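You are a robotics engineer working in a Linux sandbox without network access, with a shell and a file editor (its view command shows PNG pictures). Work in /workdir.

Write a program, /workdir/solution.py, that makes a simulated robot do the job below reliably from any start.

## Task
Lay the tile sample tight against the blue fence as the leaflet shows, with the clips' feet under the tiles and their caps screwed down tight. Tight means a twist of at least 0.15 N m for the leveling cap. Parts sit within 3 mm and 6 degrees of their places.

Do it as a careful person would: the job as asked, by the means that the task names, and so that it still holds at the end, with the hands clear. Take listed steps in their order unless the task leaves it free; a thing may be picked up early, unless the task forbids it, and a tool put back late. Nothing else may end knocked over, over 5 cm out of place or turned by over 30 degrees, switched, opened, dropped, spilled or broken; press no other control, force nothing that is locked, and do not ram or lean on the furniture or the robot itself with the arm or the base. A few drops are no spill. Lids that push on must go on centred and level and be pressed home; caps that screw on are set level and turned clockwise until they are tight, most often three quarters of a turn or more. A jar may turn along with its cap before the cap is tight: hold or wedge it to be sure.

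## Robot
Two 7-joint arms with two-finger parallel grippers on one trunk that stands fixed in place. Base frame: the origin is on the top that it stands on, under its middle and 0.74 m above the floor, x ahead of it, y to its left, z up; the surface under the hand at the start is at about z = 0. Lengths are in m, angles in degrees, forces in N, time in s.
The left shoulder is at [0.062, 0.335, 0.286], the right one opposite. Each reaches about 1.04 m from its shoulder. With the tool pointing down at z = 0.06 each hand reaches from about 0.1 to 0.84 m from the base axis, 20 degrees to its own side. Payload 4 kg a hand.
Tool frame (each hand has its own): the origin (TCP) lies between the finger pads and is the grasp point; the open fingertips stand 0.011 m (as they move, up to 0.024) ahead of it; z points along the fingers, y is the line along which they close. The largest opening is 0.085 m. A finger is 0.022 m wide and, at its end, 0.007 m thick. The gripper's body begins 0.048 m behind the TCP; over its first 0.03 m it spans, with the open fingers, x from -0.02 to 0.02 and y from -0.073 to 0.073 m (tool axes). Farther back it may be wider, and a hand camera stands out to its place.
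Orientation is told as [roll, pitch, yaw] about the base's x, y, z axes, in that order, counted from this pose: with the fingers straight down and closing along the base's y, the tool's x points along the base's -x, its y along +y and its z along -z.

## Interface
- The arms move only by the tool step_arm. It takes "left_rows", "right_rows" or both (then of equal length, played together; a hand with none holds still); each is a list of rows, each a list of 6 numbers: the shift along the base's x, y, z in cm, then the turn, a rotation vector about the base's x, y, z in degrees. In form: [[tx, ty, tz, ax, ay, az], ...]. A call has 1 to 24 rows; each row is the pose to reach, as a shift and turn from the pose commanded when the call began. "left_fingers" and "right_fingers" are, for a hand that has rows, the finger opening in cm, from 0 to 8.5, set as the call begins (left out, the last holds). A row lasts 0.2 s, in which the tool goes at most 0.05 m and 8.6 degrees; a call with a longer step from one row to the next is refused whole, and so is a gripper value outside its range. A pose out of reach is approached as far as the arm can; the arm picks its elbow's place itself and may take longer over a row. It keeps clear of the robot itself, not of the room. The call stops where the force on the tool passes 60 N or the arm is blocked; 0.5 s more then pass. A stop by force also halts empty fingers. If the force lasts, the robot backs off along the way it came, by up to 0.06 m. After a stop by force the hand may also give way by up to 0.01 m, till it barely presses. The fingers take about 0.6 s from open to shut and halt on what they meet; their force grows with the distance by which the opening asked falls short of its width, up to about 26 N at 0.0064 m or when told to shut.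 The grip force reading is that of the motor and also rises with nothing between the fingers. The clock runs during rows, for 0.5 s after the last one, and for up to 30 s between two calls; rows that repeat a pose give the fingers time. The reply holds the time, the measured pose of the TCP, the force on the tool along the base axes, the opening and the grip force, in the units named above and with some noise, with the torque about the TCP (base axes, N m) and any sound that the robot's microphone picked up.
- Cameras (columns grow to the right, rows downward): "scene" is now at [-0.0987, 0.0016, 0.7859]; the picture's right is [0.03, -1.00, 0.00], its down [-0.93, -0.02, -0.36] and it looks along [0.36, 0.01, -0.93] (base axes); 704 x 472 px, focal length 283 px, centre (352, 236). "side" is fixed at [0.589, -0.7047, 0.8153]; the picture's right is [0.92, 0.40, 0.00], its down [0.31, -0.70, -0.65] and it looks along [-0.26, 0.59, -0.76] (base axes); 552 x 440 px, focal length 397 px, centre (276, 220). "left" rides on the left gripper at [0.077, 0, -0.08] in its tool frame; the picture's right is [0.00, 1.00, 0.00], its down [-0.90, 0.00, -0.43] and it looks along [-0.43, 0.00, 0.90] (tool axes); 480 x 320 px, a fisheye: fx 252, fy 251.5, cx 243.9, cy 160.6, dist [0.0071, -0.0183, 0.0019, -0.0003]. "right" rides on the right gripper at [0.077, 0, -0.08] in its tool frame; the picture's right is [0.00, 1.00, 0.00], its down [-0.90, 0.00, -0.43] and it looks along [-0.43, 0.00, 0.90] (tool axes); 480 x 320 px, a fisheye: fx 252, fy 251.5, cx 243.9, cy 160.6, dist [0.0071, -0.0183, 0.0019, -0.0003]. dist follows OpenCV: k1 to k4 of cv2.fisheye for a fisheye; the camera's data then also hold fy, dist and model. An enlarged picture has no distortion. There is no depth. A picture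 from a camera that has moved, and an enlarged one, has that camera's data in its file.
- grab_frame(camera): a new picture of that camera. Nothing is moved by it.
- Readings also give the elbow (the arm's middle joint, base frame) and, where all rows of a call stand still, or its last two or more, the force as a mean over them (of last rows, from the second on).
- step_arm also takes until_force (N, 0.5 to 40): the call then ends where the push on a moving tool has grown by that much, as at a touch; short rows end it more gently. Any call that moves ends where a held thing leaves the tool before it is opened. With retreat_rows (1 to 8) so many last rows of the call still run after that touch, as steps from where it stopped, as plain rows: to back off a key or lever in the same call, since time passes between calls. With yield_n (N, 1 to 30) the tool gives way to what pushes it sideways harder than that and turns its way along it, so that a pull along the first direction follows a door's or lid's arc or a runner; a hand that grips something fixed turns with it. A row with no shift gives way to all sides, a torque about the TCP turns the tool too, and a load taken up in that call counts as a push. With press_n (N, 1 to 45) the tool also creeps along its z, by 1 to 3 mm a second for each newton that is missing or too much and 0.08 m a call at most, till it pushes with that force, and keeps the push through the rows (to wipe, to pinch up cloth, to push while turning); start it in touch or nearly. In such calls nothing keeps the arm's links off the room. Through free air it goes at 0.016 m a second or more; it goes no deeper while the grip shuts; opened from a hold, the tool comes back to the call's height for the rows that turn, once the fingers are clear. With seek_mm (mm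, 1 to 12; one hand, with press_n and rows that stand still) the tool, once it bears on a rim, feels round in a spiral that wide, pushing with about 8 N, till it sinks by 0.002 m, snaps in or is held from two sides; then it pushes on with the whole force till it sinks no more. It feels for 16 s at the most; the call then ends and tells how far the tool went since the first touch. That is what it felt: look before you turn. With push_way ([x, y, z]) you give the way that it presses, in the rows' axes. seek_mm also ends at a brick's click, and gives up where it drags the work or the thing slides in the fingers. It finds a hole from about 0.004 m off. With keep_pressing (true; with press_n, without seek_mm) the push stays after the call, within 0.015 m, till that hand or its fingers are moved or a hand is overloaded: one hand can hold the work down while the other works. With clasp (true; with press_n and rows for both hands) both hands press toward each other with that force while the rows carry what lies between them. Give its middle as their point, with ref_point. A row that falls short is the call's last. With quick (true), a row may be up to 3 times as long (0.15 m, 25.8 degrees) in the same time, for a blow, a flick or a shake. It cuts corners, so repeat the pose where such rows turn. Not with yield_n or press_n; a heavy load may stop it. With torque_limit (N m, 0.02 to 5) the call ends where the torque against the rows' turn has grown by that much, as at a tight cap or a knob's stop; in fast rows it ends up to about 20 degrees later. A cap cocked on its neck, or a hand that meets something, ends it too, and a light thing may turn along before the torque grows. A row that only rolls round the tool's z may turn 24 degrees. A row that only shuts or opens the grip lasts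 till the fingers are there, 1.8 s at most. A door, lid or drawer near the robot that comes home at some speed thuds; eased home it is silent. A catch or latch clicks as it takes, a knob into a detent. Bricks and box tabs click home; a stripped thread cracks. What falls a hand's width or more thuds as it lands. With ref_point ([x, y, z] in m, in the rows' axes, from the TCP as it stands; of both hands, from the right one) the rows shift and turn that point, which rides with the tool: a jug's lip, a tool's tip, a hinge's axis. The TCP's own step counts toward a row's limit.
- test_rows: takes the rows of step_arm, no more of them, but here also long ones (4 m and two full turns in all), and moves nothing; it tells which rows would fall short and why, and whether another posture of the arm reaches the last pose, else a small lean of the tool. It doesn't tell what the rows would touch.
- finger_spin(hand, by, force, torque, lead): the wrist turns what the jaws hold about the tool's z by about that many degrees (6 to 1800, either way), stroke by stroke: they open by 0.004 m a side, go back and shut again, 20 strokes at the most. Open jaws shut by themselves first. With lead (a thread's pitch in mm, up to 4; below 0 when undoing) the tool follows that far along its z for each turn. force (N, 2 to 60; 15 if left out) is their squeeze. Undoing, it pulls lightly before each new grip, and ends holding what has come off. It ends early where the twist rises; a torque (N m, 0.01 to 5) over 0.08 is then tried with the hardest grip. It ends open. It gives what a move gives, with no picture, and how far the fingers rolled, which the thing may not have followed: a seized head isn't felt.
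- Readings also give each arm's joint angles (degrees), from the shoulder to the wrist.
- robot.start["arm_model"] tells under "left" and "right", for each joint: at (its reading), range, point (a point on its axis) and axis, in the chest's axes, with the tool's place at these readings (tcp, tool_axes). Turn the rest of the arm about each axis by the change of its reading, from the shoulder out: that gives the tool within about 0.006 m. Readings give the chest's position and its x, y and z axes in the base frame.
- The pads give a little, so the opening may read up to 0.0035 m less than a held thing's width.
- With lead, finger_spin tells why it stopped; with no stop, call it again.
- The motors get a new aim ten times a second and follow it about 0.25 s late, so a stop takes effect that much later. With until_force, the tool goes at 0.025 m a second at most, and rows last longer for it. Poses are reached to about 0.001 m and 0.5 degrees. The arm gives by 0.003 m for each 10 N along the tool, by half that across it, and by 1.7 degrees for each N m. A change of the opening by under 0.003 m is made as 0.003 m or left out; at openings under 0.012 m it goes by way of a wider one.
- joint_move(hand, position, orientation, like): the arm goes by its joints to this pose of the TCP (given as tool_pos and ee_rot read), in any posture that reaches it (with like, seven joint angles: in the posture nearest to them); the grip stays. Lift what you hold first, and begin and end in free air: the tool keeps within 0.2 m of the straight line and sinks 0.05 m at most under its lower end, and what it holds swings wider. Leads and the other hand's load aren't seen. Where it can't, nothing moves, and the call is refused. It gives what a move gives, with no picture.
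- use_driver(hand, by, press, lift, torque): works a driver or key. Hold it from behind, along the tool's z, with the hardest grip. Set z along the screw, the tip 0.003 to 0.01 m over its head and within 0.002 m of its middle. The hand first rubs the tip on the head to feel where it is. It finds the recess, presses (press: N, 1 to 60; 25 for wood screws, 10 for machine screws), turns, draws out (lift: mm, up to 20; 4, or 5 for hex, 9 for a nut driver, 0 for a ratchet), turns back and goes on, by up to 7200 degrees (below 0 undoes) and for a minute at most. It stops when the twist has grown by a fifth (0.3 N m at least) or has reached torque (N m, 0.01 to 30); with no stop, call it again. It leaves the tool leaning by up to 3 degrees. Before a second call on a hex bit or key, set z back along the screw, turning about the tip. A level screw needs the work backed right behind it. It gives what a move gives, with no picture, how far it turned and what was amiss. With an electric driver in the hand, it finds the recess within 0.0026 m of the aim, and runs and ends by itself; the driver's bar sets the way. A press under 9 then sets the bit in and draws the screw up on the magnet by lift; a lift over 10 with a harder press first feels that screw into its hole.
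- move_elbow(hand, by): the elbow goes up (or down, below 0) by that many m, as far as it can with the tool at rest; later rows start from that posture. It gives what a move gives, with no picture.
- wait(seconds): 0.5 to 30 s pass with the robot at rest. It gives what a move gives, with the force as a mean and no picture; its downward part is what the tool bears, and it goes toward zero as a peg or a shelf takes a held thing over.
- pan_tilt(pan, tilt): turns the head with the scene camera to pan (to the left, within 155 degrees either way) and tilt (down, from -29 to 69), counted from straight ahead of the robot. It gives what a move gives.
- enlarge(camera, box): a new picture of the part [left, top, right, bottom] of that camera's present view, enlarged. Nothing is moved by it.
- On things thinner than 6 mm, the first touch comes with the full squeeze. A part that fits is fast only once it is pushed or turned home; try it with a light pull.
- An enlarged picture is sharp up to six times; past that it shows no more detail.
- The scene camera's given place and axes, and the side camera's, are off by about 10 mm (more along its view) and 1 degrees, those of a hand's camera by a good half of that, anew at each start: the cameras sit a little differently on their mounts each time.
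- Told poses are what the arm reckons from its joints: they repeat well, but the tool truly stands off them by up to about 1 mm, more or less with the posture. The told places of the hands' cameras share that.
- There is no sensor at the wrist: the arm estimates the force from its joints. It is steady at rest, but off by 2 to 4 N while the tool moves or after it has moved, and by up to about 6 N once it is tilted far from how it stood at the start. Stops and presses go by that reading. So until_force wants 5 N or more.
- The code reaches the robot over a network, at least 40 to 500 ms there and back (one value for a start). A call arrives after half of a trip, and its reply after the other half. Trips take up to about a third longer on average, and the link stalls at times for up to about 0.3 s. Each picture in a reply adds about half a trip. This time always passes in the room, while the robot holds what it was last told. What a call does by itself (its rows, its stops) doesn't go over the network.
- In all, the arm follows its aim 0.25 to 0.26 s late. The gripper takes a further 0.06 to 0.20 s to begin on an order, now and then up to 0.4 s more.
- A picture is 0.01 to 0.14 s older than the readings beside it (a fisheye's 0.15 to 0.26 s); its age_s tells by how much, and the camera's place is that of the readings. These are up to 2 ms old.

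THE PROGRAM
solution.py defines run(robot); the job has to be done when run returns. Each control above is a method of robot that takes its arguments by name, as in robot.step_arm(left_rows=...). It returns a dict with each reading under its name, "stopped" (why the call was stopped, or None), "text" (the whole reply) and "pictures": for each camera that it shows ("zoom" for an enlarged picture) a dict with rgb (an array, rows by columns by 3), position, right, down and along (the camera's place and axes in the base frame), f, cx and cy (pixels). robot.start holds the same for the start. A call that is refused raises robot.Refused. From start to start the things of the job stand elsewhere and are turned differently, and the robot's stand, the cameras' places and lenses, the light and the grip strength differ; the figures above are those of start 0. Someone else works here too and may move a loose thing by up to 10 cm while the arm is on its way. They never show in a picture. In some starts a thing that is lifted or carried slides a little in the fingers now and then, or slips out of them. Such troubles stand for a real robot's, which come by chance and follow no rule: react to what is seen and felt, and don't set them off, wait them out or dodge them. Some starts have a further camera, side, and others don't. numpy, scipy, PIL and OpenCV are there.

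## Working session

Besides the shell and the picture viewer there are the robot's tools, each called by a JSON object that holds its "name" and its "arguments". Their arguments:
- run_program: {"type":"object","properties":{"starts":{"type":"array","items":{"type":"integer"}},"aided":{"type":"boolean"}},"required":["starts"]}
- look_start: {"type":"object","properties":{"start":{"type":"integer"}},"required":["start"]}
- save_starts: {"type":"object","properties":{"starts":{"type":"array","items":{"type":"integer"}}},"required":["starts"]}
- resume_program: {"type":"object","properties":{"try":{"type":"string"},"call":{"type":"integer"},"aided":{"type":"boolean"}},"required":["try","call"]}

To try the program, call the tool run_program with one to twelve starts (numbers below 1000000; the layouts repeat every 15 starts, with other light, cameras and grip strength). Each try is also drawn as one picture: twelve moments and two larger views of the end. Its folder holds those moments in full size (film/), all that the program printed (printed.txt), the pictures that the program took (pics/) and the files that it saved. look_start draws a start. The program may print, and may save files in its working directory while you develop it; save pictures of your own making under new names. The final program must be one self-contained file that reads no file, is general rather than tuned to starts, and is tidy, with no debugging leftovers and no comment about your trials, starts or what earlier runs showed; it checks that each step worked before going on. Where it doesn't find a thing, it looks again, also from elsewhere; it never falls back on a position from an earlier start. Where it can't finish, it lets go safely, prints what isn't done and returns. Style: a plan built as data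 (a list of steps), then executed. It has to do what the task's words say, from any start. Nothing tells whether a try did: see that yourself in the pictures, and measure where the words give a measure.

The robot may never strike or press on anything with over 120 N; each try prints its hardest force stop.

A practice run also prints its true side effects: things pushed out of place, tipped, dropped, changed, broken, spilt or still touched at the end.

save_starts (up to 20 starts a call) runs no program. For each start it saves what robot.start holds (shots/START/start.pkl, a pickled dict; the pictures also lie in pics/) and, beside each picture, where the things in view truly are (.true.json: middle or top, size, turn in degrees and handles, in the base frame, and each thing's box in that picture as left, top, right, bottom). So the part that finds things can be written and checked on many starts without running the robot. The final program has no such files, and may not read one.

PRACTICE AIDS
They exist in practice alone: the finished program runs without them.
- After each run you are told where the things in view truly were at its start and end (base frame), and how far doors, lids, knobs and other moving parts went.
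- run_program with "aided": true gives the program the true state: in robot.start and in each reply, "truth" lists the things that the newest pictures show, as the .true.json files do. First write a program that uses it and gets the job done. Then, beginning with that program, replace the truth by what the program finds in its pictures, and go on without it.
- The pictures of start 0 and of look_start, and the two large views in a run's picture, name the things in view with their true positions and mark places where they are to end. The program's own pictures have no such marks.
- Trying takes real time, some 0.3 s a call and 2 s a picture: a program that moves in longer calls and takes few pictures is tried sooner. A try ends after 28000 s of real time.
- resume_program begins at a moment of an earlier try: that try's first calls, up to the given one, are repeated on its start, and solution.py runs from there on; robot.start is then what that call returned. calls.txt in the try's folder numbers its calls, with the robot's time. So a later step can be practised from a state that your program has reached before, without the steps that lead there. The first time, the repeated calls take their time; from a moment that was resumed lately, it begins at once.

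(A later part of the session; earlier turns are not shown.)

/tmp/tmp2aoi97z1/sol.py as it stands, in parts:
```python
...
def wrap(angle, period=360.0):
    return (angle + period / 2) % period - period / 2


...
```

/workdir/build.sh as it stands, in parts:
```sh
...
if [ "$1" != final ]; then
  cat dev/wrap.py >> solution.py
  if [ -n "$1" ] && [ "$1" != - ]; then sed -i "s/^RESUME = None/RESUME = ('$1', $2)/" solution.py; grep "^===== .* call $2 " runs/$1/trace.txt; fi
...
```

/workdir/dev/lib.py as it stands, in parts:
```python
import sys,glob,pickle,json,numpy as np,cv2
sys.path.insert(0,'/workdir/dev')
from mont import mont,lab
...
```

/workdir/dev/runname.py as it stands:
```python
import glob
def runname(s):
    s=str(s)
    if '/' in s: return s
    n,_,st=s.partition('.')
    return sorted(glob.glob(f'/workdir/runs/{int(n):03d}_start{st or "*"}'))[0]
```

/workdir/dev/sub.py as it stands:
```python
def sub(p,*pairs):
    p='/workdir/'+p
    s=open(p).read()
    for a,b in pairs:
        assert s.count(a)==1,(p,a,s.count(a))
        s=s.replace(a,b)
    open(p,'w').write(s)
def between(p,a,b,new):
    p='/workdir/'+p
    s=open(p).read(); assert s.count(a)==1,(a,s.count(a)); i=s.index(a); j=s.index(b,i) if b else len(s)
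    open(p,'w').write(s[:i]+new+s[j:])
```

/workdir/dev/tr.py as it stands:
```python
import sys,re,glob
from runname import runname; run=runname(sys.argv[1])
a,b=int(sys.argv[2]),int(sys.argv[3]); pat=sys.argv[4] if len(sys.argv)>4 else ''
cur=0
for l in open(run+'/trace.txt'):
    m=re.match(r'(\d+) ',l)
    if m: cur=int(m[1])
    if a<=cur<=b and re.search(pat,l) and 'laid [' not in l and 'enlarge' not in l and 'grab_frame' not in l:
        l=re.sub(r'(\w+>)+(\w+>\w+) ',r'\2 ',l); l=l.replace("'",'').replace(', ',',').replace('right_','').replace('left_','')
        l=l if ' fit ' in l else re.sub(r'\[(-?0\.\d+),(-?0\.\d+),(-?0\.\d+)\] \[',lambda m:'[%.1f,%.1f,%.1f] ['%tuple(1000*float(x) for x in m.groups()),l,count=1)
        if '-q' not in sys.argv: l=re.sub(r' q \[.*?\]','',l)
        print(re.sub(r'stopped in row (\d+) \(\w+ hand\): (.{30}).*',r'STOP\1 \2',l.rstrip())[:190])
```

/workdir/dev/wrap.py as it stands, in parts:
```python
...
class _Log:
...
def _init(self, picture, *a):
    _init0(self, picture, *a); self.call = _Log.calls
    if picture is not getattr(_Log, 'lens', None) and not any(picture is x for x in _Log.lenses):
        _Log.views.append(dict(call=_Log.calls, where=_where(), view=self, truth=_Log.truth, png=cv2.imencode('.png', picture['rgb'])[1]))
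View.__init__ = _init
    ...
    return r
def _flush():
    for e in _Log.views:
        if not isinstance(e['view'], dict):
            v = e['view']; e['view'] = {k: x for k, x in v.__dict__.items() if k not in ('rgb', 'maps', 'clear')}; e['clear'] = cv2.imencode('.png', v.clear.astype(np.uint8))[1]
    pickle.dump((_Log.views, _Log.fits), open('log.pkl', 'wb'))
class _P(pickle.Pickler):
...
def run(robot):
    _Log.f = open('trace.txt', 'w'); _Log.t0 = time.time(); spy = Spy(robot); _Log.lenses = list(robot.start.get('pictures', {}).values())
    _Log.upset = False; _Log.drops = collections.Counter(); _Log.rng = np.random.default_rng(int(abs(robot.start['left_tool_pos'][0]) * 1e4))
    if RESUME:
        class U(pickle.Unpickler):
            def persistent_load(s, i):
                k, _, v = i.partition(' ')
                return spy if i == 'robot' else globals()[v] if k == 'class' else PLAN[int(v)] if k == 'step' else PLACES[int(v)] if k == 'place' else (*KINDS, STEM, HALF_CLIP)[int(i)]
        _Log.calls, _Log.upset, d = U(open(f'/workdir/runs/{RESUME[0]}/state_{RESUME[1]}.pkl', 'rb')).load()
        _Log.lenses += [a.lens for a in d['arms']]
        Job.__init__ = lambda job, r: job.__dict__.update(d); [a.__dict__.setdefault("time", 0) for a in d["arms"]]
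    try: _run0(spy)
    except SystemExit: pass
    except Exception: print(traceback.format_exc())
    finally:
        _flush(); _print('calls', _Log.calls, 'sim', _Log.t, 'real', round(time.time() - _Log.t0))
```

{"name": "run_program", "arguments": {"starts": [30,31,32,33,34], "aided": true}}

```text
start 30: the program ran to its end; ended at 1411 s after 835 calls; force stops 0; side effects: none; picture: runs/039_start30/film.png
truly, at the start (base frame, m): short green floor tile middle [0.076, 0.124, 0.005], turned -130.0 degrees; short green floor tile middle [0.235, 0.364, 0.005], turned -106.0 degrees; short green floor tile middle [0.362, 0.198, 0.005], turned -61.0 degrees; short green floor tile middle [0.378, 0.374, 0.005], turned -70.0 degrees; long cream floor tile middle [0.493, 0.304, 0.005], turned -97.0 degrees; leveling clip middle [0.07, -0.129, 0.023], turned 156.0 degrees; leveling clip middle [0.216, -0.241, 0.023], turned -148.0 degrees; leveling clip middle [0.333, -0.413, 0.023], turned -95.0 degrees; leveling clip middle [0.337, -0.501, 0.023], turned -113.0 degrees; leveling cap middle [0.331, -0.273, 0.014], turned -64.0 degrees; leveling cap middle [0.25, -0.322, 0.014], turned 96.0 degrees; leveling cap middle [0.358, -0.362, 0.014], turned -165.0 degrees; leveling cap middle [0.433, -0.493, 0.014], turned 101.0 degrees; tile leaflet middle [0.561, -0.084, 0.133], turned -86.0 degrees
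truly, at the end (base frame, m): short green floor tile middle [0.258, 0.013, 0.02], turned -90.0 degrees; short green floor tile middle [0.258, -0.112, 0.02], turned 90.0 degrees; short green floor tile middle [0.363, -0.112, 0.02], turned -90.0 degrees; short green floor tile middle [0.363, 0.013, 0.02], turned 90.0 degrees; long cream floor tile middle [0.311, -0.05, 0.02], turned 90.0 degrees; leveling clip middle [0.337, 0.013, 0.036], turned -90.0 degrees; leveling clip middle [0.284, 0.013, 0.036], turned -93.0 degrees; leveling clip middle [0.284, -0.113, 0.036], turned 89.0 degrees; leveling clip middle [0.337, -0.112, 0.036], turned -91.0 degrees; leveling cap middle [0.284, 0.013, 0.039], turned 126.0 degrees; leveling cap middle [0.284, -0.113, 0.039], turned 120.0 degrees; leveling cap middle [0.337, 0.013, 0.039], turned 10.0 degrees; leveling cap middle [0.337, -0.112, 0.039], turned -49.0 degrees
[104] Setback in "lay green tile 2 of the first row": the green tile has slid too far in the hand.
[589] twists [0.02, -0.01, -0.06, 0.02, -0.01, 0.03, 0.02, 0.03, 0.02, -0.09, 0.16, 0.09, 0.29, 0.23, 0.36]
[677] twists [0.02, 0.02, 0.02, 0.03, 0.03, 0.02, 0.02, 0.03, 0.01, 0.02, -0.02, 0.03, 0.21, 0.23, 0.29, 0.27]
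[747] twists [0.02, 0.04, 0.03, -0.06, 0.04, -0.02, 0.02, 0.22, 0.22, 0.23, 0.19, 0.36]
[814] twists [0.04, 0.04, 0.0, -0.01, 0.06, 0.11, 0.16, 0.13, 0.24, 0.24, 0.29]
[835] The sample is laid and its caps are tight.
calls 835 sim 1410.5 real 2726

start 31: the program ran to its end; ended at 1484 s after 902 calls; force stops 0; side effects: none; picture: runs/039_start31/film.png
truly, at the start (base frame, m): short green floor tile middle [0.161, 0.369, 0.005], turned -107.0 degrees; short green floor tile middle [0.168, 0.567, 0.005], turned -8.0 degrees; short green floor tile middle [0.287, 0.42, 0.005], turned -143.0 degrees; short green floor tile middle [0.331, 0.593, 0.005], turned -83.0 degrees; long cream floor tile middle [0.417, 0.481, 0.005], turned -94.0 degrees; leveling clip middle [0.179, -0.042, 0.023], turned 144.0 degrees; leveling clip middle [0.079, -0.011, 0.023], turned -159.0 degrees; leveling clip middle [0.269, -0.192, 0.023], turned 0.0 degrees; leveling clip middle [0.151, -0.266, 0.023], turned -96.0 degrees; leveling cap middle [0.325, -0.054, 0.014], turned 151.0 degrees; leveling cap middle [0.256, -0.139, 0.014], turned 88.0 degrees; leveling cap middle [0.36, -0.209, 0.014], turned 51.0 degrees; leveling cap middle [0.433, -0.138, 0.014], turned 73.0 degrees; tile leaflet middle [0.588, 0.123, 0.133], turned -84.0 degrees
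truly, at the end (base frame, m): short green floor tile middle [0.258, 0.088, 0.02], turned 89.0 degrees; short green floor tile middle [0.258, 0.213, 0.02], turned -90.0 degrees; short green floor tile middle [0.363, 0.088, 0.02], turned 90.0 degrees; short green floor tile middle [0.363, 0.213, 0.02], turned 90.0 degrees; long cream floor tile middle [0.311, 0.15, 0.02], turned -90.0 degrees; leveling clip middle [0.337, 0.213, 0.036], turned 89.0 degrees; leveling clip middle [0.285, 0.088, 0.036], turned -93.0 degrees; leveling clip middle [0.337, 0.087, 0.036], turned 89.0 degrees; leveling clip middle [0.284, 0.213, 0.036], turned -93.0 degrees; leveling cap middle [0.337, 0.213, 0.039], turned -153.0 degrees; leveling cap middle [0.337, 0.087, 0.039], turned -97.0 degrees; leveling cap middle [0.284, 0.213, 0.039], turned -89.0 degrees; leveling cap middle [0.285, 0.088, 0.039], turned -80.0 degrees
[102] Setback in "lay green tile 2 of the first row": the green tile is no longer where it was.
[660] twists [0.05, 0.01, 0.0, 0.05, 0.01, -0.06, 0.02, -0.02, 0.03, 0.04, 0.15, 0.13, 0.02, 0.2, 0.14, 0.2, 0.24, 0.28, 0.29]
[729] twists [0.0, 0.01, 0.02, 0.04, 0.01, -0.08, 0.02, 0.08, 0.04, -0.08, -0.07, 0.21, 0.19, 0.31, 0.33]
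[811] twists [0.05, 0.02, 0.08, 0.03, 0.04, 0.02, 0.01, 0.03, 0.04, 0.02, 0.02, 0.18, 0.26, 0.34]
[875] twists [0.02, 0.02, 0.0, 0.02, 0.02, 0.02, 0.18, 0.12, 0.29, 0.27, 0.3]
[902] The sample is laid and its caps are tight.
calls 902 sim 1483.6 real 2794

start 32: the simulator could not run this start; take another

start 33: the simulator could not run this start; take another

start 34: the program ran to its end; ended at 1543 s after 781 calls; force stops 0; side effects: none; picture: runs/039_start34/film.png
truly, at the start (base frame, m): short green floor tile middle [0.184, 0.232, 0.005], turned 62.0 degrees; short green floor tile middle [0.205, 0.374, 0.005], turned 9.0 degrees; short green floor tile middle [0.346, 0.187, 0.005], turned -116.0 degrees; short green floor tile middle [0.35, 0.38, 0.005], turned -83.0 degrees; long cream floor tile middle [0.493, 0.334, 0.005], turned 78.0 degrees; leveling clip middle [0.275, -0.267, 0.023], turned 59.0 degrees; leveling clip middle [0.273, -0.365, 0.023], turned -101.0 degrees; leveling clip middle [0.172, -0.409, 0.023], turned -115.0 degrees; leveling clip middle [0.303, -0.488, 0.023], turned 123.0 degrees; leveling cap middle [0.361, -0.277, 0.014], turned -36.0 degrees; leveling cap middle [0.162, -0.276, 0.014], turned 1.0 degrees; leveling cap middle [0.476, -0.39, 0.014], turned -144.0 degrees; leveling cap middle [0.358, -0.388, 0.014], turned 29.0 degrees; tile leaflet middle [0.557, -0.097, 0.133], turned -102.0 degrees
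truly, at the end (base frame, m): short green floor tile middle [0.258, 0.012, 0.02], turned 91.0 degrees; short green floor tile middle [0.258, -0.114, 0.02], turned -90.0 degrees; short green floor tile middle [0.363, 0.012, 0.02], turned 90.0 degrees; short green floor tile middle [0.363, -0.113, 0.02], turned 90.0 degrees; long cream floor tile middle [0.311, -0.051, 0.02], turned -90.0 degrees; leveling clip middle [0.284, 0.013, 0.036], turned -91.0 degrees; leveling clip middle [0.337, -0.113, 0.036], turned -92.0 degrees; leveling clip middle [0.285, -0.112, 0.036], turned -91.0 degrees; leveling clip middle [0.337, 0.013, 0.036], turned -90.0 degrees; leveling cap middle [0.337, -0.113, 0.039], turned 51.0 degrees; leveling cap middle [0.285, -0.112, 0.039], turned 44.0 degrees; leveling cap middle [0.337, 0.013, 0.039], turned 49.0 degrees; leveling cap middle [0.284, 0.013, 0.039], turned -112.0 degrees
[308] Setback in "lay green tile 2 of the last row": the green tile lies askew in the hand.
[567] twists [0.27, 0.26, 0.23]
[650] twists [0.03, 0.02, -0.01, 0.07, 0.03, 0.01, 0.02, 0.03, -0.01, 0.18, 0.01, 0.19, 0.0, -0.02, 0.01, 0.1, 0.21, 0.28, 0.3]
[722] twists [0.02, -0.02, -0.04, 0.01, 0.03, 0.23, 0.19, 0.24, 0.12, 0.35, 0.35, 0.36]
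[766] twists [0.12, 0.0, 0.1, 0.12, 0.15, 0.2, 0.28, 0.29]
[781] The sample is laid and its caps are tight.
calls 781 sim 1542.9 real 2769
```

```bash
cd /workdir; ls runs | tail -6; for s in 32 33; do ls runs/039_start$s 2>/dev/null | head -30; tail -3 runs/039_start$s/trace.txt 2>/dev/null | cut -c1-300; done; free -m; grep "=====" runs/039_start34/trace.txt; grep "   laid" runs/039_start34/trace.txt | tail -9 | sed "s/.*\(('ca'.*\)loose.*/\1/" | cut -c1-200
```

```text
038_start20
039_start30
039_start31
039_start32
039_start33
039_start34
pics
printed.txt
solution.py
state_0.pkl
state_131.pkl
state_153.pkl
state_176.pkl
state_187.pkl
state_203.pkl
state_237.pkl
state_268.pkl
state_295.pkl
state_311.pkl
state_341.pkl
state_344.pkl
state_347.pkl
state_350.pkl
state_353.pkl
state_356.pkl
state_389.pkl
state_432.pkl
state_474.pkl
state_517.pkl
state_559.pkl
state_569.pkl
state_646.pkl
state_65.pkl
state_682.pkl
state_755.pkl
state_806.pkl
877 1508s L tighten>true_up>inspect_tiles>view_point>travel>route>mend_posture 0 {'hand': 'left', 'by': 0.2} [0.4207, 0.2323, 0.0952] [0.0, 0.1, 177.4] F [-0.9, -2.1, -0.9] Tz 0.03 g 0.0368 q [35, 28, 27, 118, -21, 38, 8]  
879 1511s L tighten>true_up>inspect_tiles>view_point>travel>follow 8 {'left_fingers': 7.0} [0.3738, 0.19, 0.1493] [0.0, 0.0, 135.2] F [0.0, -0.2, -1.2] Tz 0.0 g 0.0699 q [38, 18, 18, 119, -8, 44, 30]  
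880 grab_frame tighten>true_up>inspect_tiles>picture {'camera': 'left'}
pics
printed.txt
solution.py
state_0.pkl
state_118.pkl
state_150.pkl
state_215.pkl
state_237.pkl
state_275.pkl
state_297.pkl
state_338.pkl
state_374.pkl
state_434.pkl
state_474.pkl
state_483.pkl
state_541.pkl
state_578.pkl
state_620.pkl
state_65.pkl
state_70.pkl
state_783.pkl
state_857.pkl
state_86.pkl
trace.txt
944 1578s R tighten>screw 2  [0.336, -0.312, 0.061] [-0.6, -0.5, -170.6] F [-5.2, -1.3, 0.2] Tz -0.06 g 0.026 q [5, 25, 2, 136, -4, 20, 11]  
945 1580s R tighten>fingers 1 {'right_fingers': 3.73} [0.3366, -0.312, 0.061] [-0.5, 0.0, -170.6] F [-0.6, -0.9, -0.5] Tz -0.13 g 0.0372 q [5, 25, 2, 136, -4, 19, 11]  
946 1581s R tighten>fingers 1 {'right_fingers': 0} [0.3365, -0.312, 0.0611] [-0.5, 0.0, -170.6] F [-1.0, -0.6, -0.4] Tz -0.13 g 0.026 q [5, 25, 2, 136, -4, 19, 11]  
               total        used        free      shared  buff/cache   available
Mem:            3984         370        3452          13         396        3614
Swap:              0           0           0
===== step 0 look over the table call 0 t 0 real 0
===== step 1 lay green tile 1 of the first row call 63 t 130 real 133
===== step 2 lay green tile 2 of the first row call 96 t 198 real 199
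===== step 3 slide clip 1 under the first row call 130 t 261 real 263
===== step 4 slide clip 2 under the first row call 154 t 303 real 304
===== step 5 lay the cream tile call 179 t 341 real 343
===== step 6 slide clip 1 under the cream tile call 214 t 407 real 411
===== step 7 slide clip 2 under the cream tile call 237 t 445 real 453
===== step 8 lay green tile 1 of the last row call 263 t 495 real 498
===== step 9 lay green tile 2 of the last row call 295 t 552 real 557
===== recover call 308 t 578 real 585
===== step 9 lay green tile 2 of the last row call 317 t 593 real 601
===== step 10 put on cap 1 and run it down call 349 t 646 real 659
===== step 11 put on cap 2 and run it down call 403 t 776 real 816
===== step 12 put on cap 3 and run it down call 440 t 857 real 925
===== step 13 put on cap 4 and run it down call 483 t 956 real 1049
===== step 14 screw cap 1 tight call 533 t 1072 real 1191
===== step 15 screw cap 2 tight call 568 t 1129 real 1272
===== step 16 screw cap 3 tight call 651 t 1293 real 1647
===== step 17 screw cap 4 tight call 723 t 1436 real 1948
===== step 18 check the sample and clear the hands call 767 t 1515 real 2742
('ca', [-0.6, -0.8, -1.1], 0.0)] 
('ca', [0.4, -1.2, 3.1], -0.0)] 
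('ca', [2.1, -1.4, 1.9], -0.0)] 
('ca', [1.7, -0.0, 0.0], -0.0)] 
('ca', [1.7, -0.0, 0.0], -0.0)] 
('ca', [1.7, -0.0, 0.0], -0.0)] 
('ca', [1.7, -0.0, 0.0], -0.0)] 
('ca', [0.6, -0.4, -1.1], -0.0)] 
('ca', [0.6, -0.4, -1.1], -0.0)] 
```

```bash
cd /workdir; python3 dev/tr.py 39.33 434 500 | cut -c1-170
```

```text
    fit green tile agree 1.00 sight 0.94 moved [-0.8,0.4,0.0] [0.0,0.0,0.1] err [0.7,0.4,0.5] yaw 0.2 tilt 0.0/0
===== step 10 put on cap 1 and run it down call 434 t 713 real 767
436 719s L park>follow 24  [459.9,518.7,309.5] [0.2,-0.4,-67.1] F [-0.3,1.9,-1.7] Tz -0.06 g 0.0704
437 720s L park>follow 4  [396.8,613.4,339.8] [-0.1,-0.1,-50.1] F [0.0,0.7,-1.2] Tz 0.0 g 0.0704
439 723s R travel>follow 7 {fingers: 4.8} [382.3,-566.7,105.2] [-0.2,-0.1,59.3] F [-0.5,1.1,-1.3] Tz 0.07 g 0.048
TAKE 440 right (ca,[0.383,-0.566,0.014]) lean 0 slant 0 width 0.0263 opening 0.048 direct True
441 726s R take>follow 7 {fingers: 4.8} [382.3,-565.8,54.7] [-0.1,-0.1,74.6] F [0.2,0.4,2.1] Tz -0.09 g 0.048
    fit cap agree 0.95 sight 1.00 moved [0.3,0.3,0.0] [0.0,0.0,0.3] err [-0.1,0.4,0.0] yaw -59.1 tilt 0.0/0
443 729s R lower>bear 6 {until_force: 6.0} [381.8,-565.4,33.6] [-0.1,-0.1,74.6] F [0.7,-0.3,1.2] Tz -0.04 g 0.048
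444 730s R take>fingers 1 {fingers: 0} [382.8,-566.0,35.1] [-0.1,-0.1,74.6] F [-1.1,0.6,2.6] Tz 0.0 g 0.026
445 732s R glide>follow 5  [382.6,-566.0,105.2] [-0.2,-0.1,74.6] F [-0.4,-0.9,-0.3] Tz 0.0 g 0.026
447 738s R travel>follow 24  [412.4,-315.0,106.0] [0.2,0.3,-118.8] F [-1.2,-1.3,0.4] Tz 0.0 g 0.026
448 742s R travel>follow 14  [362.8,-201.8,105.2] [-0.1,-0.1,-30.2] F [-0.5,-0.9,-0.4] Tz -0.08 g 0.026
    fit cap agree 1.00 sight 0.52 moved [-0.6,0.7,-0.2] [-0.0,-0.0,0.0] err [-0.7,0.9,1.4] yaw -59.2 tilt 0.0/0
    fit cap agree 1.00 sight 0.53 moved [-0.7,0.7,-0.7] [-1.0,-1.8,0.0] err [-0.8,0.9,0.9] yaw -59.2 tilt 2.0/0
    fit clip agree 0.80 sight 1.00 moved [0.5,0.8,0.0] [0.0,0.0,-0.0] err [0.3,0.9,-0.0] yaw -0.1 tilt 0.0/0
450 743s R glide>follow 2  [338.1,-187.8,106.2] [-0.1,-0.1,-29.7] F [0.6,-1.4,-0.7] Tz 0.15 g 0.026
451 744s R glide>follow 2  [337.0,-187.7,95.8] [0.2,0.2,-29.8] F [-1.0,0.4,-0.1] Tz -0.06 g 0.026
452 745s R glide>follow 2  [337.9,-187.9,95.6] [0.2,0.2,-29.9] F [-1.9,0.1,0.0] Tz -0.07 g 0.026
453 746s R lower>bear 7 {until_force: 6.0} [338.1,-187.9,91.0] [0.2,0.2,-29.9] F [-0.3,1.5,-1.2] Tz 0.11 g 0.026 STOP3 the force on the tool changed 
454 747s R lower>bear 1  [337.9,-188.0,91.9] [0.2,0.2,-29.8] F [-0.9,1.3,-1.3] Tz 0.08 g 0.026
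455 748s R lower>bear 7 {until_force: 6.0} [337.9,-187.8,91.0] [0.2,0.2,-29.9] F [-1.0,1.4,-0.3] Tz 0.2 g 0.026 STOP2 the force on the tool changed 
456 749s R glide>follow 2  [337.8,-187.6,106.2] [0.2,0.2,-29.9] F [-1.0,-1.1,-0.7] Tz -0.05 g 0.026
458 751s R travel>follow 2  [364.1,-203.6,106.2] [-0.2,0.0,-29.9] F [-1.7,0.0,0.3] Tz -0.07 g 0.026
    fit cap agree 1.00 sight 0.52 moved [-0.0,0.0,-0.1] [-0.0,-0.0,0.0] err [-0.5,1.1,1.3] yaw -58.9 tilt 0.2/0
    fit cap agree 1.00 sight 0.53 moved [-0.0,0.0,-0.5] [-0.9,-1.5,0.0] err [-0.5,1.1,0.9] yaw -58.9 tilt 1.8/0
    fit clip agree 0.79 sight 1.00 moved [0.1,0.1,0.0] [0.0,0.0,-0.0] err [0.4,1.0,-0.0] yaw -0.1 tilt 0.0/0
460 753s R glide>follow 3  [338.5,-187.4,106.2] [-0.2,0.0,-29.8] F [1.0,-0.3,0.1] Tz -0.02 g 0.026
461 754s R glide>follow 2  [337.6,-188.2,96.0] [-0.2,0.0,-29.8] F [-1.3,-1.4,1.5] Tz 0.17 g 0.026
462 755s R lower>bear 7 {until_force: 6.0} [337.9,-188.3,91.2] [-0.2,0.0,-29.9] F [-0.7,-0.1,-0.8] Tz 0.05 g 0.026 STOP3 the force on the tool changed 
463 756s R lower>bear 1  [337.7,-188.2,92.1] [-0.2,0.0,-29.9] F [-0.8,0.2,-1.2] Tz 0.03 g 0.026
464 757s R lower>bear 7 {until_force: 6.0} [337.8,-188.1,91.0] [-0.2,0.0,-29.9] F [-0.8,0.5,-0.7] Tz -0.05 g 0.026 STOP2 the force on the tool changed 
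465 758s R glide>follow 2  [337.7,-187.2,106.3] [0.0,-0.1,-30.1] F [-1.0,1.1,-1.0] Tz 0.11 g 0.026
467 760s R travel>follow 2  [363.9,-203.6,106.1] [0.0,-0.1,-30.1] F [-1.3,0.7,0.2] Tz -0.05 g 0.026
    fit cap agree 1.00 sight 0.52 moved [0.0,0.0,-0.0] [-0.0,-0.0,0.0] err [-0.6,0.2,1.2] yaw -59.1 tilt 0.1/0
    fit cap agree 1.00 sight 0.53 moved [-0.0,0.0,-0.3] [-0.8,-1.5,0.0] err [-0.7,0.2,0.9] yaw -59.1 tilt 1.8/0
    fit clip agree 0.80 sight 1.00 moved [0.1,-0.5,0.0] [0.0,0.0,-0.0] err [0.5,0.5,0.0] yaw -0.1 tilt 0.0/0
469 761s R glide>follow 3  [338.3,-188.1,105.8] [0.0,-0.1,-30.1] F [1.0,-1.3,1.2] Tz -0.04 g 0.026
470 762s R glide>follow 2  [337.3,-188.3,95.6] [-0.1,-0.1,-30.1] F [-1.1,-0.6,1.0] Tz 0.07 g 0.026
471 763s R lower>bear 7 {until_force: 6.0} [337.8,-188.6,91.1] [-0.1,-0.1,-30.1] F [-1.2,-0.8,0.0] Tz -0.14 g 0.026 STOP3 the force on the tool changed 
472 764s R lower>bear 1  [337.8,-188.5,92.1] [0.0,-0.1,-30.1] F [-1.5,-0.5,-0.9] Tz -0.04 g 0.026
473 766s R lower>bear 7 {until_force: 6.0} [337.9,-188.3,91.1] [-0.1,-0.1,-30.1] F [-0.9,-0.4,-0.1] Tz -0.11 g 0.026 STOP2 the force on the tool changed 
474 766s R glide>follow 2  [337.6,-188.1,106.2] [0.0,-0.1,-30.1] F [-0.8,0.9,-1.5] Tz 0.02 g 0.026
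PRINT 474 Setback in "put on cap 1 and run it down": the cap doesnt go over the stem.
===== recover call 474 t 766 real 841
476 769s R travel>follow 5  [360.2,-40.7,105.8] [0.1,0.0,-44.6] F [-0.8,0.9,-0.1] Tz 0.08 g 0.026
    fit cap agree 0.98 sight 0.52 moved [-0.1,-0.0,-0.0] [-0.0,-0.0,-0.0] err [-0.2,1.2,1.8] yaw -58.6 tilt 0.1/0
    fit cap agree 0.98 sight 0.52 moved [-0.1,-0.1,-0.3] [-0.5,-0.5,-0.0] err [-0.2,1.2,1.6] yaw -58.6 tilt 0.7/0
478 771s R glide>follow 5  [360.9,-41.4,58.6] [-0.1,-0.1,-45.1] F [-1.2,-0.5,-0.3] Tz 0.13 g 0.026
479 773s R lower>bear 7 {until_force: 6.0} [360.4,-41.5,35.3] [-0.1,0.0,-45.0] F [-1.3,0.0,0.5] Tz 0.13 g 0.026 STOP7 the force on the tool changed 
480 774s R lower>bear 1  [360.7,-41.7,36.0] [-0.1,-0.1,-45.1] F [-2.2,-0.5,-0.7] Tz 0.11 g 0.026
481 775s R lower>bear 1 {until_force: 6.0} [360.8,-41.5,35.1] [-0.1,-0.1,-45.1] F [-2.1,-1.0,0.3] Tz 0.01 g 0.026 STOP1 the force on the tool changed 
482 777s R release>fingers 1 {fingers: 4.4} [360.8,-41.5,35.1] [-0.1,-0.1,-45.1] F [-1.8,-0.8,0.0] Tz 0.02 g 0.044
483 778s R glide>follow 4  [360.4,-41.6,93.9] [0.0,-0.1,-45.1] F [-0.3,0.5,0.1] Tz -0.16 g 0.044
===== step 10 put on cap 1 and run it down call 483 t 778 real 857
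484 780s R route>mend_posture 0 {hand: right,by: 0.2} [360.1,-41.6,93.7] [-0.1,-0.1,-45.1] F [-0.2,-0.1,-0.1] Tz -0.08 g 0.044
486 782s R travel>follow 6 {fingers: 4.8} [361.0,-38.8,104.8] [0.0,0.2,-74.6] F [0.1,0.2,-1.4] Tz -0.05 g 0.048
489 784s R travel>follow 4 {fingers: 7.0} [366.3,-78.2,190.5] [0.3,-0.1,-80.2] F [-0.5,1.1,0.4] Tz -0.11 g 0.07
492 787s R travel>follow 4 {fingers: 7.0} [363.3,-60.5,110.3] [0.1,0.2,-80.1] F [0.2,-0.2,0.5] Tz -0.02 g 0.07
495 794s R travel>follow 24 {fingers: 7.0} [365.8,-48.1,110.2] [-0.1,0.1,119.6] F [-1.0,-0.2,0.0] Tz -0.07 g 0.07
498 800s R travel>follow 24 {fingers: 7.0} [354.7,-41.4,110.5] [0.1,-0.2,-75.4] F [0.1,1.0,-0.3] Tz -0.05 g 0.07
499 803s R travel>follow 12 {fingers: 7.0} [349.1,-38.6,110.1] [0.2,-0.2,0.0] F [1.0,-0.1,1.0] Tz -0.1 g 0.07
    fit cap agree 0.82 sight 1.00 moved [-0.0,0.1,0.0] [0.0,0.0,-1.8] err [-0.2,0.0,-0.0] yaw 55.1 tilt 0.0/0
EXAMINED 500 cap [360.0,-39.0,20.0] [(ca,[0.361,-0.041,0.014])] [] truth ([0.361,-0.041,0.014],0)
```

```bash
cd /workdir; python3 - <<'EOF'
import sys; sys.path.insert(0,'/workdir/dev')
from sub import sub
sub('dev/wrap.py',
("""        _Log.views.append(dict(call""","""        _pack(_Log.views[:-6]); _Log.views.append(dict(call"""),
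("""def _flush():
    for e in _Log.views:
""","""def _pack(views):
    for e in views:
"""),
("""    pickle.dump((_Log.views, _Log.fits)""","""def _flush():
    _pack(_Log.views)
    pickle.dump((_Log.views, _Log.fits)"""),
("""'real', round(time.time() - _Log.t0))""","""'real', round(time.time() - _Log.t0), 'MB', __import__('resource').getrusage(0).ru_maxrss // 1024)"""))
EOF
python3 dev/tr.py 39.33 500 541 | grep -v -E "screw|fingers 1|wind_back" | cut -c1-150; echo ......; python3 dev/tr.py 39.33 620 783 "fit|TAKE|EXAM|STOP|follow" | grep -v wind_back | cut -c1-140 | head -120
```

```text
    fit cap agree 0.82 sight 1.00 moved [-0.0,0.1,0.0] [0.0,0.0,-1.8] err [-0.2,0.0,-0.0] yaw 55.1 tilt 0.0/0
EXAMINED 500 cap [360.0,-39.0,20.0] [(ca,[0.361,-0.041,0.014])] [] truth ([0.361,-0.041,0.014],0)
502 809s R travel>follow 4 {fingers: 4.8} [361.3,-41.0,105.1] [0.0,-0.1,-21.0] F [-2.1,-0.2,0.2] Tz 0.05 g 0.048
TAKE 503 right (ca,[0.361,-0.04,0.014]) lean 0 slant 0 width 0.0263 opening 0.048 direct True
504 813s R take>follow 6 {fingers: 4.8} [360.2,-41.0,55.0] [-0.1,0.0,-33.4] F [0.3,-0.1,2.5] Tz 0.04 g 0.048
    fit cap agree 0.85 sight 1.00 moved [0.3,-0.7,0.0] [0.0,0.0,-4.3] err [-0.1,0.0,0.0] yaw 53.3 tilt 0.0/0
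506 815s R lower>bear 6 {until_force: 6.0} [360.7,-40.4,34.1] [0.0,0.0,-33.4] F [0.2,-0.2,1.5] Tz 0.05 g 0.048
508 818s R glide>follow 5  [360.1,-40.8,106.2] [0.0,0.0,-33.4] F [-0.2,0.5,-1.5] Tz -0.05 g 0.0268
510 821s R travel>follow 6  [357.2,-208.1,105.6] [-0.2,-0.3,-44.9] F [-0.2,0.8,-0.5] Tz 0.08 g 0.0268
    fit cap agree 0.98 sight 0.52 moved [0.4,0.2,0.0] [-0.0,-0.0,0.0] err [-0.1,0.7,-0.5] yaw 57.1 tilt 0.4/0
    fit cap agree 0.98 sight 0.52 moved [0.2,0.4,0.4] [-0.6,-0.6,0.0] err [-0.3,0.9,-0.1] yaw 57.1 tilt 1.2/0
    fit clip agree 0.80 sight 1.00 moved [-0.3,-0.3,0.0] [0.0,0.0,-0.0] err [0.2,0.2,0.0] yaw -0.1 tilt 0.0/0
512 822s R glide>follow 2  [336.6,-187.8,106.3] [0.1,0.1,-44.9] F [-1.7,-0.7,-0.6] Tz -0.06 g 0.0268
513 823s R glide>follow 2  [336.3,-187.4,95.7] [0.1,0.0,-44.8] F [-0.8,-1.7,1.0] Tz 0.03 g 0.0268
514 825s R lower>bear 7 {until_force: 6.0} [336.7,-187.4,68.9] [0.1,0.1,-44.9] F [-1.0,0.7,3.2] Tz 0.19 g 0.0268
517 832s R glide>follow 3  [337.7,-188.3,93.3] [0.2,0.1,85.2] F [-0.2,0.2,-2.2] Tz -0.06 g 0.0376
518 834s R route>mend_posture 0 {hand: right,by: 0.2} [338.3,-188.2,93.1] [0.2,0.1,85.2] F [-0.3,0.3,-1.0] Tz -0.08 g 0.0376
520 840s R travel>follow 24 {fingers: 3.73} [337.1,-188.0,95.1] [-0.2,0.3,-110.0] F [-1.4,0.4,-0.7] Tz -0.04 g 0.0376
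521 843s R travel>follow 12 {fingers: 3.73} [336.8,-187.5,95.0] [-0.3,-0.3,-35.1] F [-2.1,0.3,-0.3] Tz -0.12 g 0.0376
    fit cap agree 0.96 sight 1.00 moved [0.0,0.5,0.3] [0.0,0.0,-0.0] err [0.2,0.7,0.8] yaw -73.9 tilt 0.0/0
523 844s R glide>follow 2  [336.9,-187.3,90.3] [0.1,0.0,-34.6] F [-0.9,0.6,1.2] Tz 0.0 g 0.0376
524 846s R lower>bear 6 {until_force: 6.0} [336.9,-187.3,67.2] [0.1,0.0,-34.6] F [-0.9,0.5,-0.4] Tz -0.07 g 0.0376
540 886s R glide>follow 3  [337.3,-187.4,94.3] [-0.1,-0.1,95.1] F [-0.7,1.1,-1.4] Tz -0.02 g 0.0372
    fit cap agree 0.96 sight 1.00 moved [-0.7,-0.0,-0.5] [0.0,0.0,-0.0] err [-0.5,-0.3,0.6] yaw -58.9 tilt 0.0/0
===== step 11 put on cap 2 and run it down call 541 t 886 real 1005
......
    fit cap agree 0.95 sight 1.00 moved [-0.8,-0.4,-0.4] [0.0,0.0,-0.0] err [-0.8,-0.4,0.1] yaw -55.9 tilt 0.0/0
622 1044s R travel>follow 10 {fingers: 4.8} [276.6,-492.1,104.6] [0.0,-0.1,60.7] F [-0.3,-0.1,-0.2] Tz 0.0 g 0.048
TAKE 623 right (ca,[0.276,-0.492,0.014]) lean 12 slant 12 width 0.0263 opening 0.048 direct False
624 1048s R take>follow 7 {fingers: 4.8} [274.9,-498.8,56.9] [0.0,-12.1,76.3] F [-0.1,-0.4,-0.2] Tz 0.01 g 0.048
    fit cap agree 0.89 sight 1.00 moved [-0.3,0.8,0.0] [0.0,0.0,-5.8] err [0.1,0.6,0.0] yaw 9.4 tilt 0.0/0
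628 1053s R glide>follow 5  [272.3,-509.3,108.2] [0.0,-12.1,76.3] F [-1.0,0.2,-1.2] Tz -0.09 g 0.0256
630 1058s R travel>follow 18  [323.4,-38.9,107.5] [0.1,-11.9,-165.1] F [-1.1,-1.1,0.4] Tz 0.15 g 0.0256
    fit cap agree 0.96 sight 0.54 moved [0.4,-0.2,-0.1] [0.0,-0.0,0.0] err [-0.2,0.1,-0.3] yaw 14.8 tilt 0.2/0
    fit cap agree 0.98 sight 0.54 moved [0.7,-0.2,0.2] [0.0,-0.0,0.0] err [0.0,0.1,0.0] yaw 14.8 tilt 0.2/0
632 1060s R glide>follow 5  [322.8,-39.2,60.3] [0.1,-11.9,-165.1] F [-2.1,-2.0,0.4] Tz 0.07 g 0.0256
635 1065s R glide>follow 5  [323.0,-39.3,95.4] [-0.1,-12.1,-164.7] F [-0.1,0.5,-0.5] Tz -0.07 g 0.044
637 1070s R park>follow 22  [396.6,-613.1,340.4] [-0.1,0.0,50.0] F [-1.3,-0.1,-0.5] Tz 0.08 g 0.044
639 1075s L travel>follow 20 {fingers: 4.8} [319.5,-40.9,105.4] [0.1,-0.1,-165.3] F [-0.7,-0.1,-0.4] Tz 0.05 g 0.0484
642 1078s L travel>follow 4 {fingers: 7.0} [284.2,-52.5,190.9] [-0.1,0.2,-159.9] F [-0.9,0.4,-0.6] Tz 0.07 g 0.0704
645 1080s L travel>follow 4 {fingers: 7.0} [302.1,-46.6,109.7] [0.1,0.0,-160.0] F [-0.7,0.6,0.7] Tz 0.05 g 0.0704
648 1087s L travel>follow 24 {fingers: 7.0} [311.9,-42.2,109.6] [0.0,-0.3,33.6] F [0.8,0.1,-0.4] Tz 0.07 g 0.0704
649 1089s L travel>follow 3 {fingers: 7.0} [312.8,-42.5,109.5] [0.0,-0.3,20.0] F [0.4,0.4,1.1] Tz 0.06 g 0.0704
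653 1095s L travel>follow 16 {fingers: 7.0} [328.7,-47.9,110.4] [0.1,0.2,120.0] F [0.7,0.7,1.1] Tz 0.13 g 0.0704
    fit cap agree 0.76 sight 1.00 moved [0.1,0.2,0.0] [0.0,0.0,-3.7] err [0.5,-0.0,0.0] yaw -48.7 tilt 0.0/0
EXAMINED 654 cap [323.0,-39.0,20.0] [(ca,[0.32,-0.039,0.014])] [] truth ([0.32,-0.039,0.014],0)
656 1100s L travel>follow 4 {fingers: 4.8} [320.6,-38.8,105.8] [0.0,0.2,101.6] F [0.2,0.0,-0.2] Tz 0.15 g 0.0484
659 1103s L travel>follow 4 {fingers: 7.0} [314.1,-1.3,190.5] [-0.2,0.0,100.2] F [-0.1,0.3,-1.5] Tz 0.07 g 0.0704
662 1106s L travel>follow 4 {fingers: 7.0} [324.9,-19.4,109.4] [0.1,0.0,79.8] F [-1.8,0.3,-0.3] Tz 0.19 g 0.0704
665 1113s L travel>follow 24 {fingers: 7.0} [326.7,-31.9,109.7] [0.2,-0.1,-120.0] F [-0.3,-1.4,-0.8] Tz 0.08 g 0.0704
669 1121s L travel>follow 24 {fingers: 7.0} [314.2,-38.1,110.0] [-0.5,0.2,75.2] F [1.2,0.1,0.4] Tz 0.13 g 0.0704
670 1124s L travel>follow 12 {fingers: 7.0} [309.5,-40.8,109.9] [-0.4,0.1,0.1] F [-0.5,-0.7,0.4] Tz 0.22 g 0.0704
    fit cap agree 0.81 sight 1.00 moved [0.1,-0.0,0.0] [0.0,0.0,-1.8] err [0.6,0.1,0.0] yaw -78.5 tilt 0.0/0
EXAMINED 671 cap [321.0,-41.0,20.0] [(ca,[0.321,-0.039,0.014])] [] truth ([0.32,-0.039,0.014],0)
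674 1131s L travel>follow 5 {fingers: 4.8} [320.4,-39.1,105.2] [0.0,0.1,26.6] F [-1.1,-0.4,0.0] Tz 0.19 g 0.0484
677 1134s L travel>follow 4 {fingers: 7.0} [349.4,-14.5,189.7] [-0.1,0.0,39.8] F [0.1,0.0,-0.6] Tz 0.23 g 0.0704
680 1136s L travel>follow 4 {fingers: 7.0} [334.9,-25.6,109.5] [0.2,0.0,39.8] F [-0.7,0.9,0.1] Tz 0.12 g 0.0704
683 1144s L travel>follow 24 {fingers: 7.0} [328.8,-36.8,109.8] [0.2,-0.2,-159.9] F [-2.3,1.8,-1.1] Tz 0.25 g 0.0704
686 1146s L travel>follow 7 {fingers: 7.0} [248.0,13.1,110.4] [0.1,-0.1,-120.3] F [0.0,0.5,-1.8] Tz -0.01 g 0.0704
    fit cap agree 0.73 sight 1.00 moved [-0.0,-0.1,0.0] [0.0,0.0,-2.0] err [0.7,-0.1,0.0] yaw 71.3 tilt 0.0/0
EXAMINED 687 cap [319.0,-40.0,20.0] [(ca,[0.321,-0.039,0.014])] [] truth ([0.32,-0.039,0.014],0)
690 1153s L travel>follow 6 {fingers: 4.8} [320.7,-39.1,104.7] [-0.4,0.1,-153.9] F [-1.2,-1.0,-0.3] Tz 0.23 g 0.0484
693 1156s L travel>follow 5 {fingers: 7.0} [282.3,-38.9,190.3] [0.1,0.3,179.7] F [-1.4,1.0,0.4] Tz 0.12 g 0.0704
696 1159s L travel>follow 4 {fingers: 7.0} [301.1,-39.4,109.8] [0.1,-0.2,-179.7] F [0.8,0.8,0.1] Tz 0.17 g 0.0704
699 1166s L travel>follow 24 {fingers: 7.0} [310.8,-39.3,110.0] [-0.2,0.0,13.6] F [-1.7,-0.5,0.4] Tz 0.15 g 0.0704
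700 1167s L travel>follow 3 {fingers: 7.0} [311.0,-39.0,110.0] [-0.2,-0.1,-0.3] F [-0.3,-0.2,-0.9] Tz 0.11 g 0.0704
704 1173s L travel>follow 16 {fingers: 7.0} [324.8,-49.6,109.3] [0.3,0.2,100.2] F [-0.8,0.9,0.9] Tz 0.15 g 0.0704
    fit cap agree 0.80 sight 1.00 moved [0.1,0.2,0.0] [0.0,0.0,-1.4] err [0.6,-0.0,0.0] yaw 7.2 tilt 0.0/0
EXAMINED 705 cap [323.0,-39.0,20.0] [(ca,[0.321,-0.039,0.014])] [] truth ([0.32,-0.039,0.014],0)
707 1177s L travel>follow 2 {fingers: 4.8} [320.2,-39.3,105.2] [-0.2,0.2,97.0] F [-0.9,0.0,0.1] Tz 0.23 g 0.0484
710 1180s L travel>follow 4 {fingers: 7.0} [313.7,-0.9,189.6] [0.1,0.1,100.1] F [-1.3,-0.8,-1.6] Tz 0.11 g 0.0704
713 1183s L travel>follow 4 {fingers: 7.0} [317.0,-19.5,109.8] [0.1,0.0,100.1] F [-0.4,0.3,0.6] Tz 0.09 g 0.0704
716 1190s L travel>follow 24 {fingers: 7.0} [322.6,-30.2,110.6] [0.2,-0.3,-100.1] F [-1.2,-0.5,-0.8] Tz 0.08 g 0.0704
720 1198s L travel>follow 24 {fingers: 7.0} [314.8,-40.1,109.5] [-0.3,0.3,95.4] F [0.2,0.7,-1.2] Tz 0.31 g 0.0704
721 1201s L travel>follow 12 {fingers: 7.0} [310.6,-45.5,109.6] [-0.4,0.2,20.3] F [-0.8,1.2,-1.2] Tz 0.15 g 0.0704
    fit cap agree 0.82 sight 1.00 moved [0.2,0.0,0.0] [0.0,0.0,-0.9] err [0.6,-0.1,0.0] yaw 25.2 tilt 0.0/0
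EXAMINED 722 cap [321.0,-41.0,20.0] [(ca,[0.321,-0.039,0.014])] [] truth ([0.32,-0.039,0.014],0)
725 1208s L travel>follow 6 {fingers: 4.8} [320.6,-38.5,105.7] [0.1,0.1,55.2] F [-1.6,0.6,-0.2] Tz 0.07 g 0.0484
728 1210s L travel>follow 4 {fingers: 7.0} [339.1,-5.6,189.8] [-0.1,-0.1,60.0] F [0.0,0.6,0.5] Tz 0.15 g 0.0704
731 1213s L travel>follow 4 {fingers: 7.0} [330.6,-22.4,109.3] [0.2,-0.2,59.9] F [0.6,0.7,-1.8] Tz 0.23 g 0.0704
734 1220s L travel>follow 24 {fingers: 7.0} [324.9,-31.1,110.4] [0.0,0.0,-133.7] F [-1.5,-0.7,-1.4] Tz 0.09 g 0.0704
735 1221s L travel>follow 3 {fingers: 7.0} [324.6,-31.2,110.5] [0.0,0.0,-120.1] F [-0.2,-0.7,-1.1] Tz 0.08 g 0.0704
739 1227s L travel>follow 16 {fingers: 7.0} [327.8,-48.1,109.4] [-0.3,0.1,140.0] F [-0.3,-0.3,-1.5] Tz 0.14 g 0.0704
    fit cap agree 0.84 sight 1.00 moved [-0.1,0.0,0.0] [0.0,0.0,1.3] err [0.5,-0.2,0.0] yaw 81.9 tilt 0.0/0
EXAMINED 740 cap [319.0,-41.0,20.0] [(ca,[0.32,-0.039,0.014])] [] truth ([0.32,-0.039,0.014],0)
742 1230s L travel>follow 2 {fingers: 4.8} [320.2,-39.0,105.7] [0.2,0.0,142.0] F [-1.5,0.5,-1.6] Tz 0.15 g 0.0484
TAKE 743 left (ca,[0.321,-0.039,0.014]) lean 0 slant 0 width 0.0263 opening 0.048 direct True
744 1233s L take>follow 5 {fingers: 4.8} [320.9,-38.4,54.9] [0.2,0.0,138.8] F [0.0,0.8,0.4] Tz 0.17 g 0.0484
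    fit cap agree 0.88 sight 1.00 moved [-0.7,-0.7,0.0] [0.0,0.0,1.8] err [0.3,-0.5,0.0] yaw 80.6 tilt 0.0/0
746 1235s L glide>follow 2  [321.2,-39.3,55.1] [0.2,0.0,138.8] F [-1.1,0.8,0.0] Tz 0.15 g 0.0484
747 1236s L glide>follow 2  [320.0,-39.3,55.2] [0.2,0.0,138.8] F [-0.8,0.1,-0.6] Tz 0.27 g 0.0484
750 1241s L glide>follow 5  [319.3,-39.6,106.3] [-0.4,0.0,138.8] F [1.4,-0.1,-0.1] Tz 0.0 g 0.0268
752 1246s L travel>follow 15  [265.0,-333.0,105.4] [0.4,-0.1,-135.0] F [-0.8,-0.2,0.2] Tz 0.16 g 0.0268
    fit cap agree 1.00 sight 0.51 moved [0.6,0.2,-0.0] [0.0,-0.0,0.0] err [0.4,-0.2,-0.4] yaw 78.0 tilt 0.2/1
    fit cap agree 1.00 sight 0.51 moved [1.0,0.5,0.8] [-0.5,0.5,-0.0] err [0.7,0.2,0.4] yaw 78.0 tilt 0.8/1
    fit clip agree 0.81 sight 1.00 moved [-0.2,0.0,0.0] [0.0,0.0,-0.0] err [0.5,-0.3,0.0] yaw 0.1 tilt 0.0/0
754 1247s L glide>follow 2  [284.2,-312.4,106.3] [-0.4,0.1,-134.6] F [0.5,-0.8,-0.2] Tz 0.19 g 0.0268
755 1248s L glide>follow 2  [284.1,-312.0,95.2] [0.0,0.1,-134.9] F [-0.3,1.4,-0.5] Tz 0.15 g 0.0268
759 1257s L glide>follow 3  [284.0,-313.0,94.7] [0.1,-0.3,-5.1] F [0.0,0.9,-1.0] Tz 0.1 g 0.0369
762 1265s L travel>follow 24 {fingers: 3.73} [284.3,-312.5,94.3] [0.1,-0.1,158.7] F [-0.8,0.0,-1.2] Tz 0.21 g 0.0369
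763 1267s L travel>follow 10 {fingers: 3.73} [284.5,-312.2,94.9] [0.2,0.2,-139.9] F [0.3,-1.1,-0.6] Tz 0.16 g 0.0369
    fit cap agree 0.95 sight 1.00 moved [-0.6,-0.2,0.2] [0.0,0.0,0.0] err [-0.1,-0.6,0.6] yaw -51.9 tilt 0.0/0
765 1269s L glide>follow 2  [284.5,-312.3,90.7] [-0.1,-0.1,-140.0] F [-1.5,0.0,1.0] Tz 0.16 g 0.0369
782 1318s L glide>follow 3  [283.1,-312.6,94.4] [0.0,-0.3,-9.8] F [0.9,0.0,-1.4] Tz 0.21 g 0.0376
    fit cap agree 0.99 sight 1.00 moved [0.1,0.6,0.6] [0.0,0.0,-0.0] err [-0.0,0.1,0.8] yaw -33.9 tilt 0.0/0
```

```bash
cd /workdir; grep -E "^(640|657|675|742|743|487) " runs/039_start33/trace.txt | cut -c1-150; ls runs/039_start33/pics | sed -n '1,6p'; ls runs/039_start33/pics | grep png | tail -60 | tr '\n' ' '
```

```text
487 grab_frame put_on_cap>start_cap>fetch>approach>look>picture {'camera': 'right'}
640 grab_frame put_on_cap>start_cap>fetch>approach>look>picture {'camera': 'left'}
657 grab_frame put_on_cap>start_cap>fetch>approach>look>picture {'camera': 'left'}
675 grab_frame put_on_cap>start_cap>fetch>approach>look>picture {'camera': 'left'}
742 1230s L put_on_cap>start_cap>fetch>approach>travel>follow 2 {'left_fingers': 4.8} [0.3202, -0.039, 0.1057] [0.2, 0.0, 142.0] F [-1.5, 0.5, -1.6] T
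743 grab_frame put_on_cap>start_cap>fetch>approach>look>picture {'camera': 'left'}
000_left.json
000_left.png
000_right.json
000_right.png
000_scene.json
000_scene.png
555_zoom.png 561_zoom.png 573_zoom.png 593_zoom.png 596_right.png 598_zoom.png 605_zoom.png 616_zoom.png 631_zoom.png 634_right.png 636_zoom.png 644_zoom.png 654_zoom.png 675_zoom.png 678_right.png 680_zoom.png 686_zoom.png 695_left.png 698_left.png 701_zoom.png 706_zoom.png 710_zoom.png 713_left.png 716_left.png 719_zoom.png 722_zoom.png 727_zoom.png 731_left.png 734_left.png 737_zoom.png 741_zoom.png 744_zoom.png 748_left.png 751_left.png 754_zoom.png 758_zoom.png 762_zoom.png 765_left.png 768_left.png 771_zoom.png 774_zoom.png 779_zoom.png 784_left.png 787_left.png 790_zoom.png 794_zoom.png 798_zoom.png 801_left.png 803_zoom.png 811_zoom.png 822_zoom.png 842_zoom.png 846_left.png 861_left.png 864_zoom.png 918_zoom.png 922_left.png 935_left.png 943_left.png 952_zoom.png 
```

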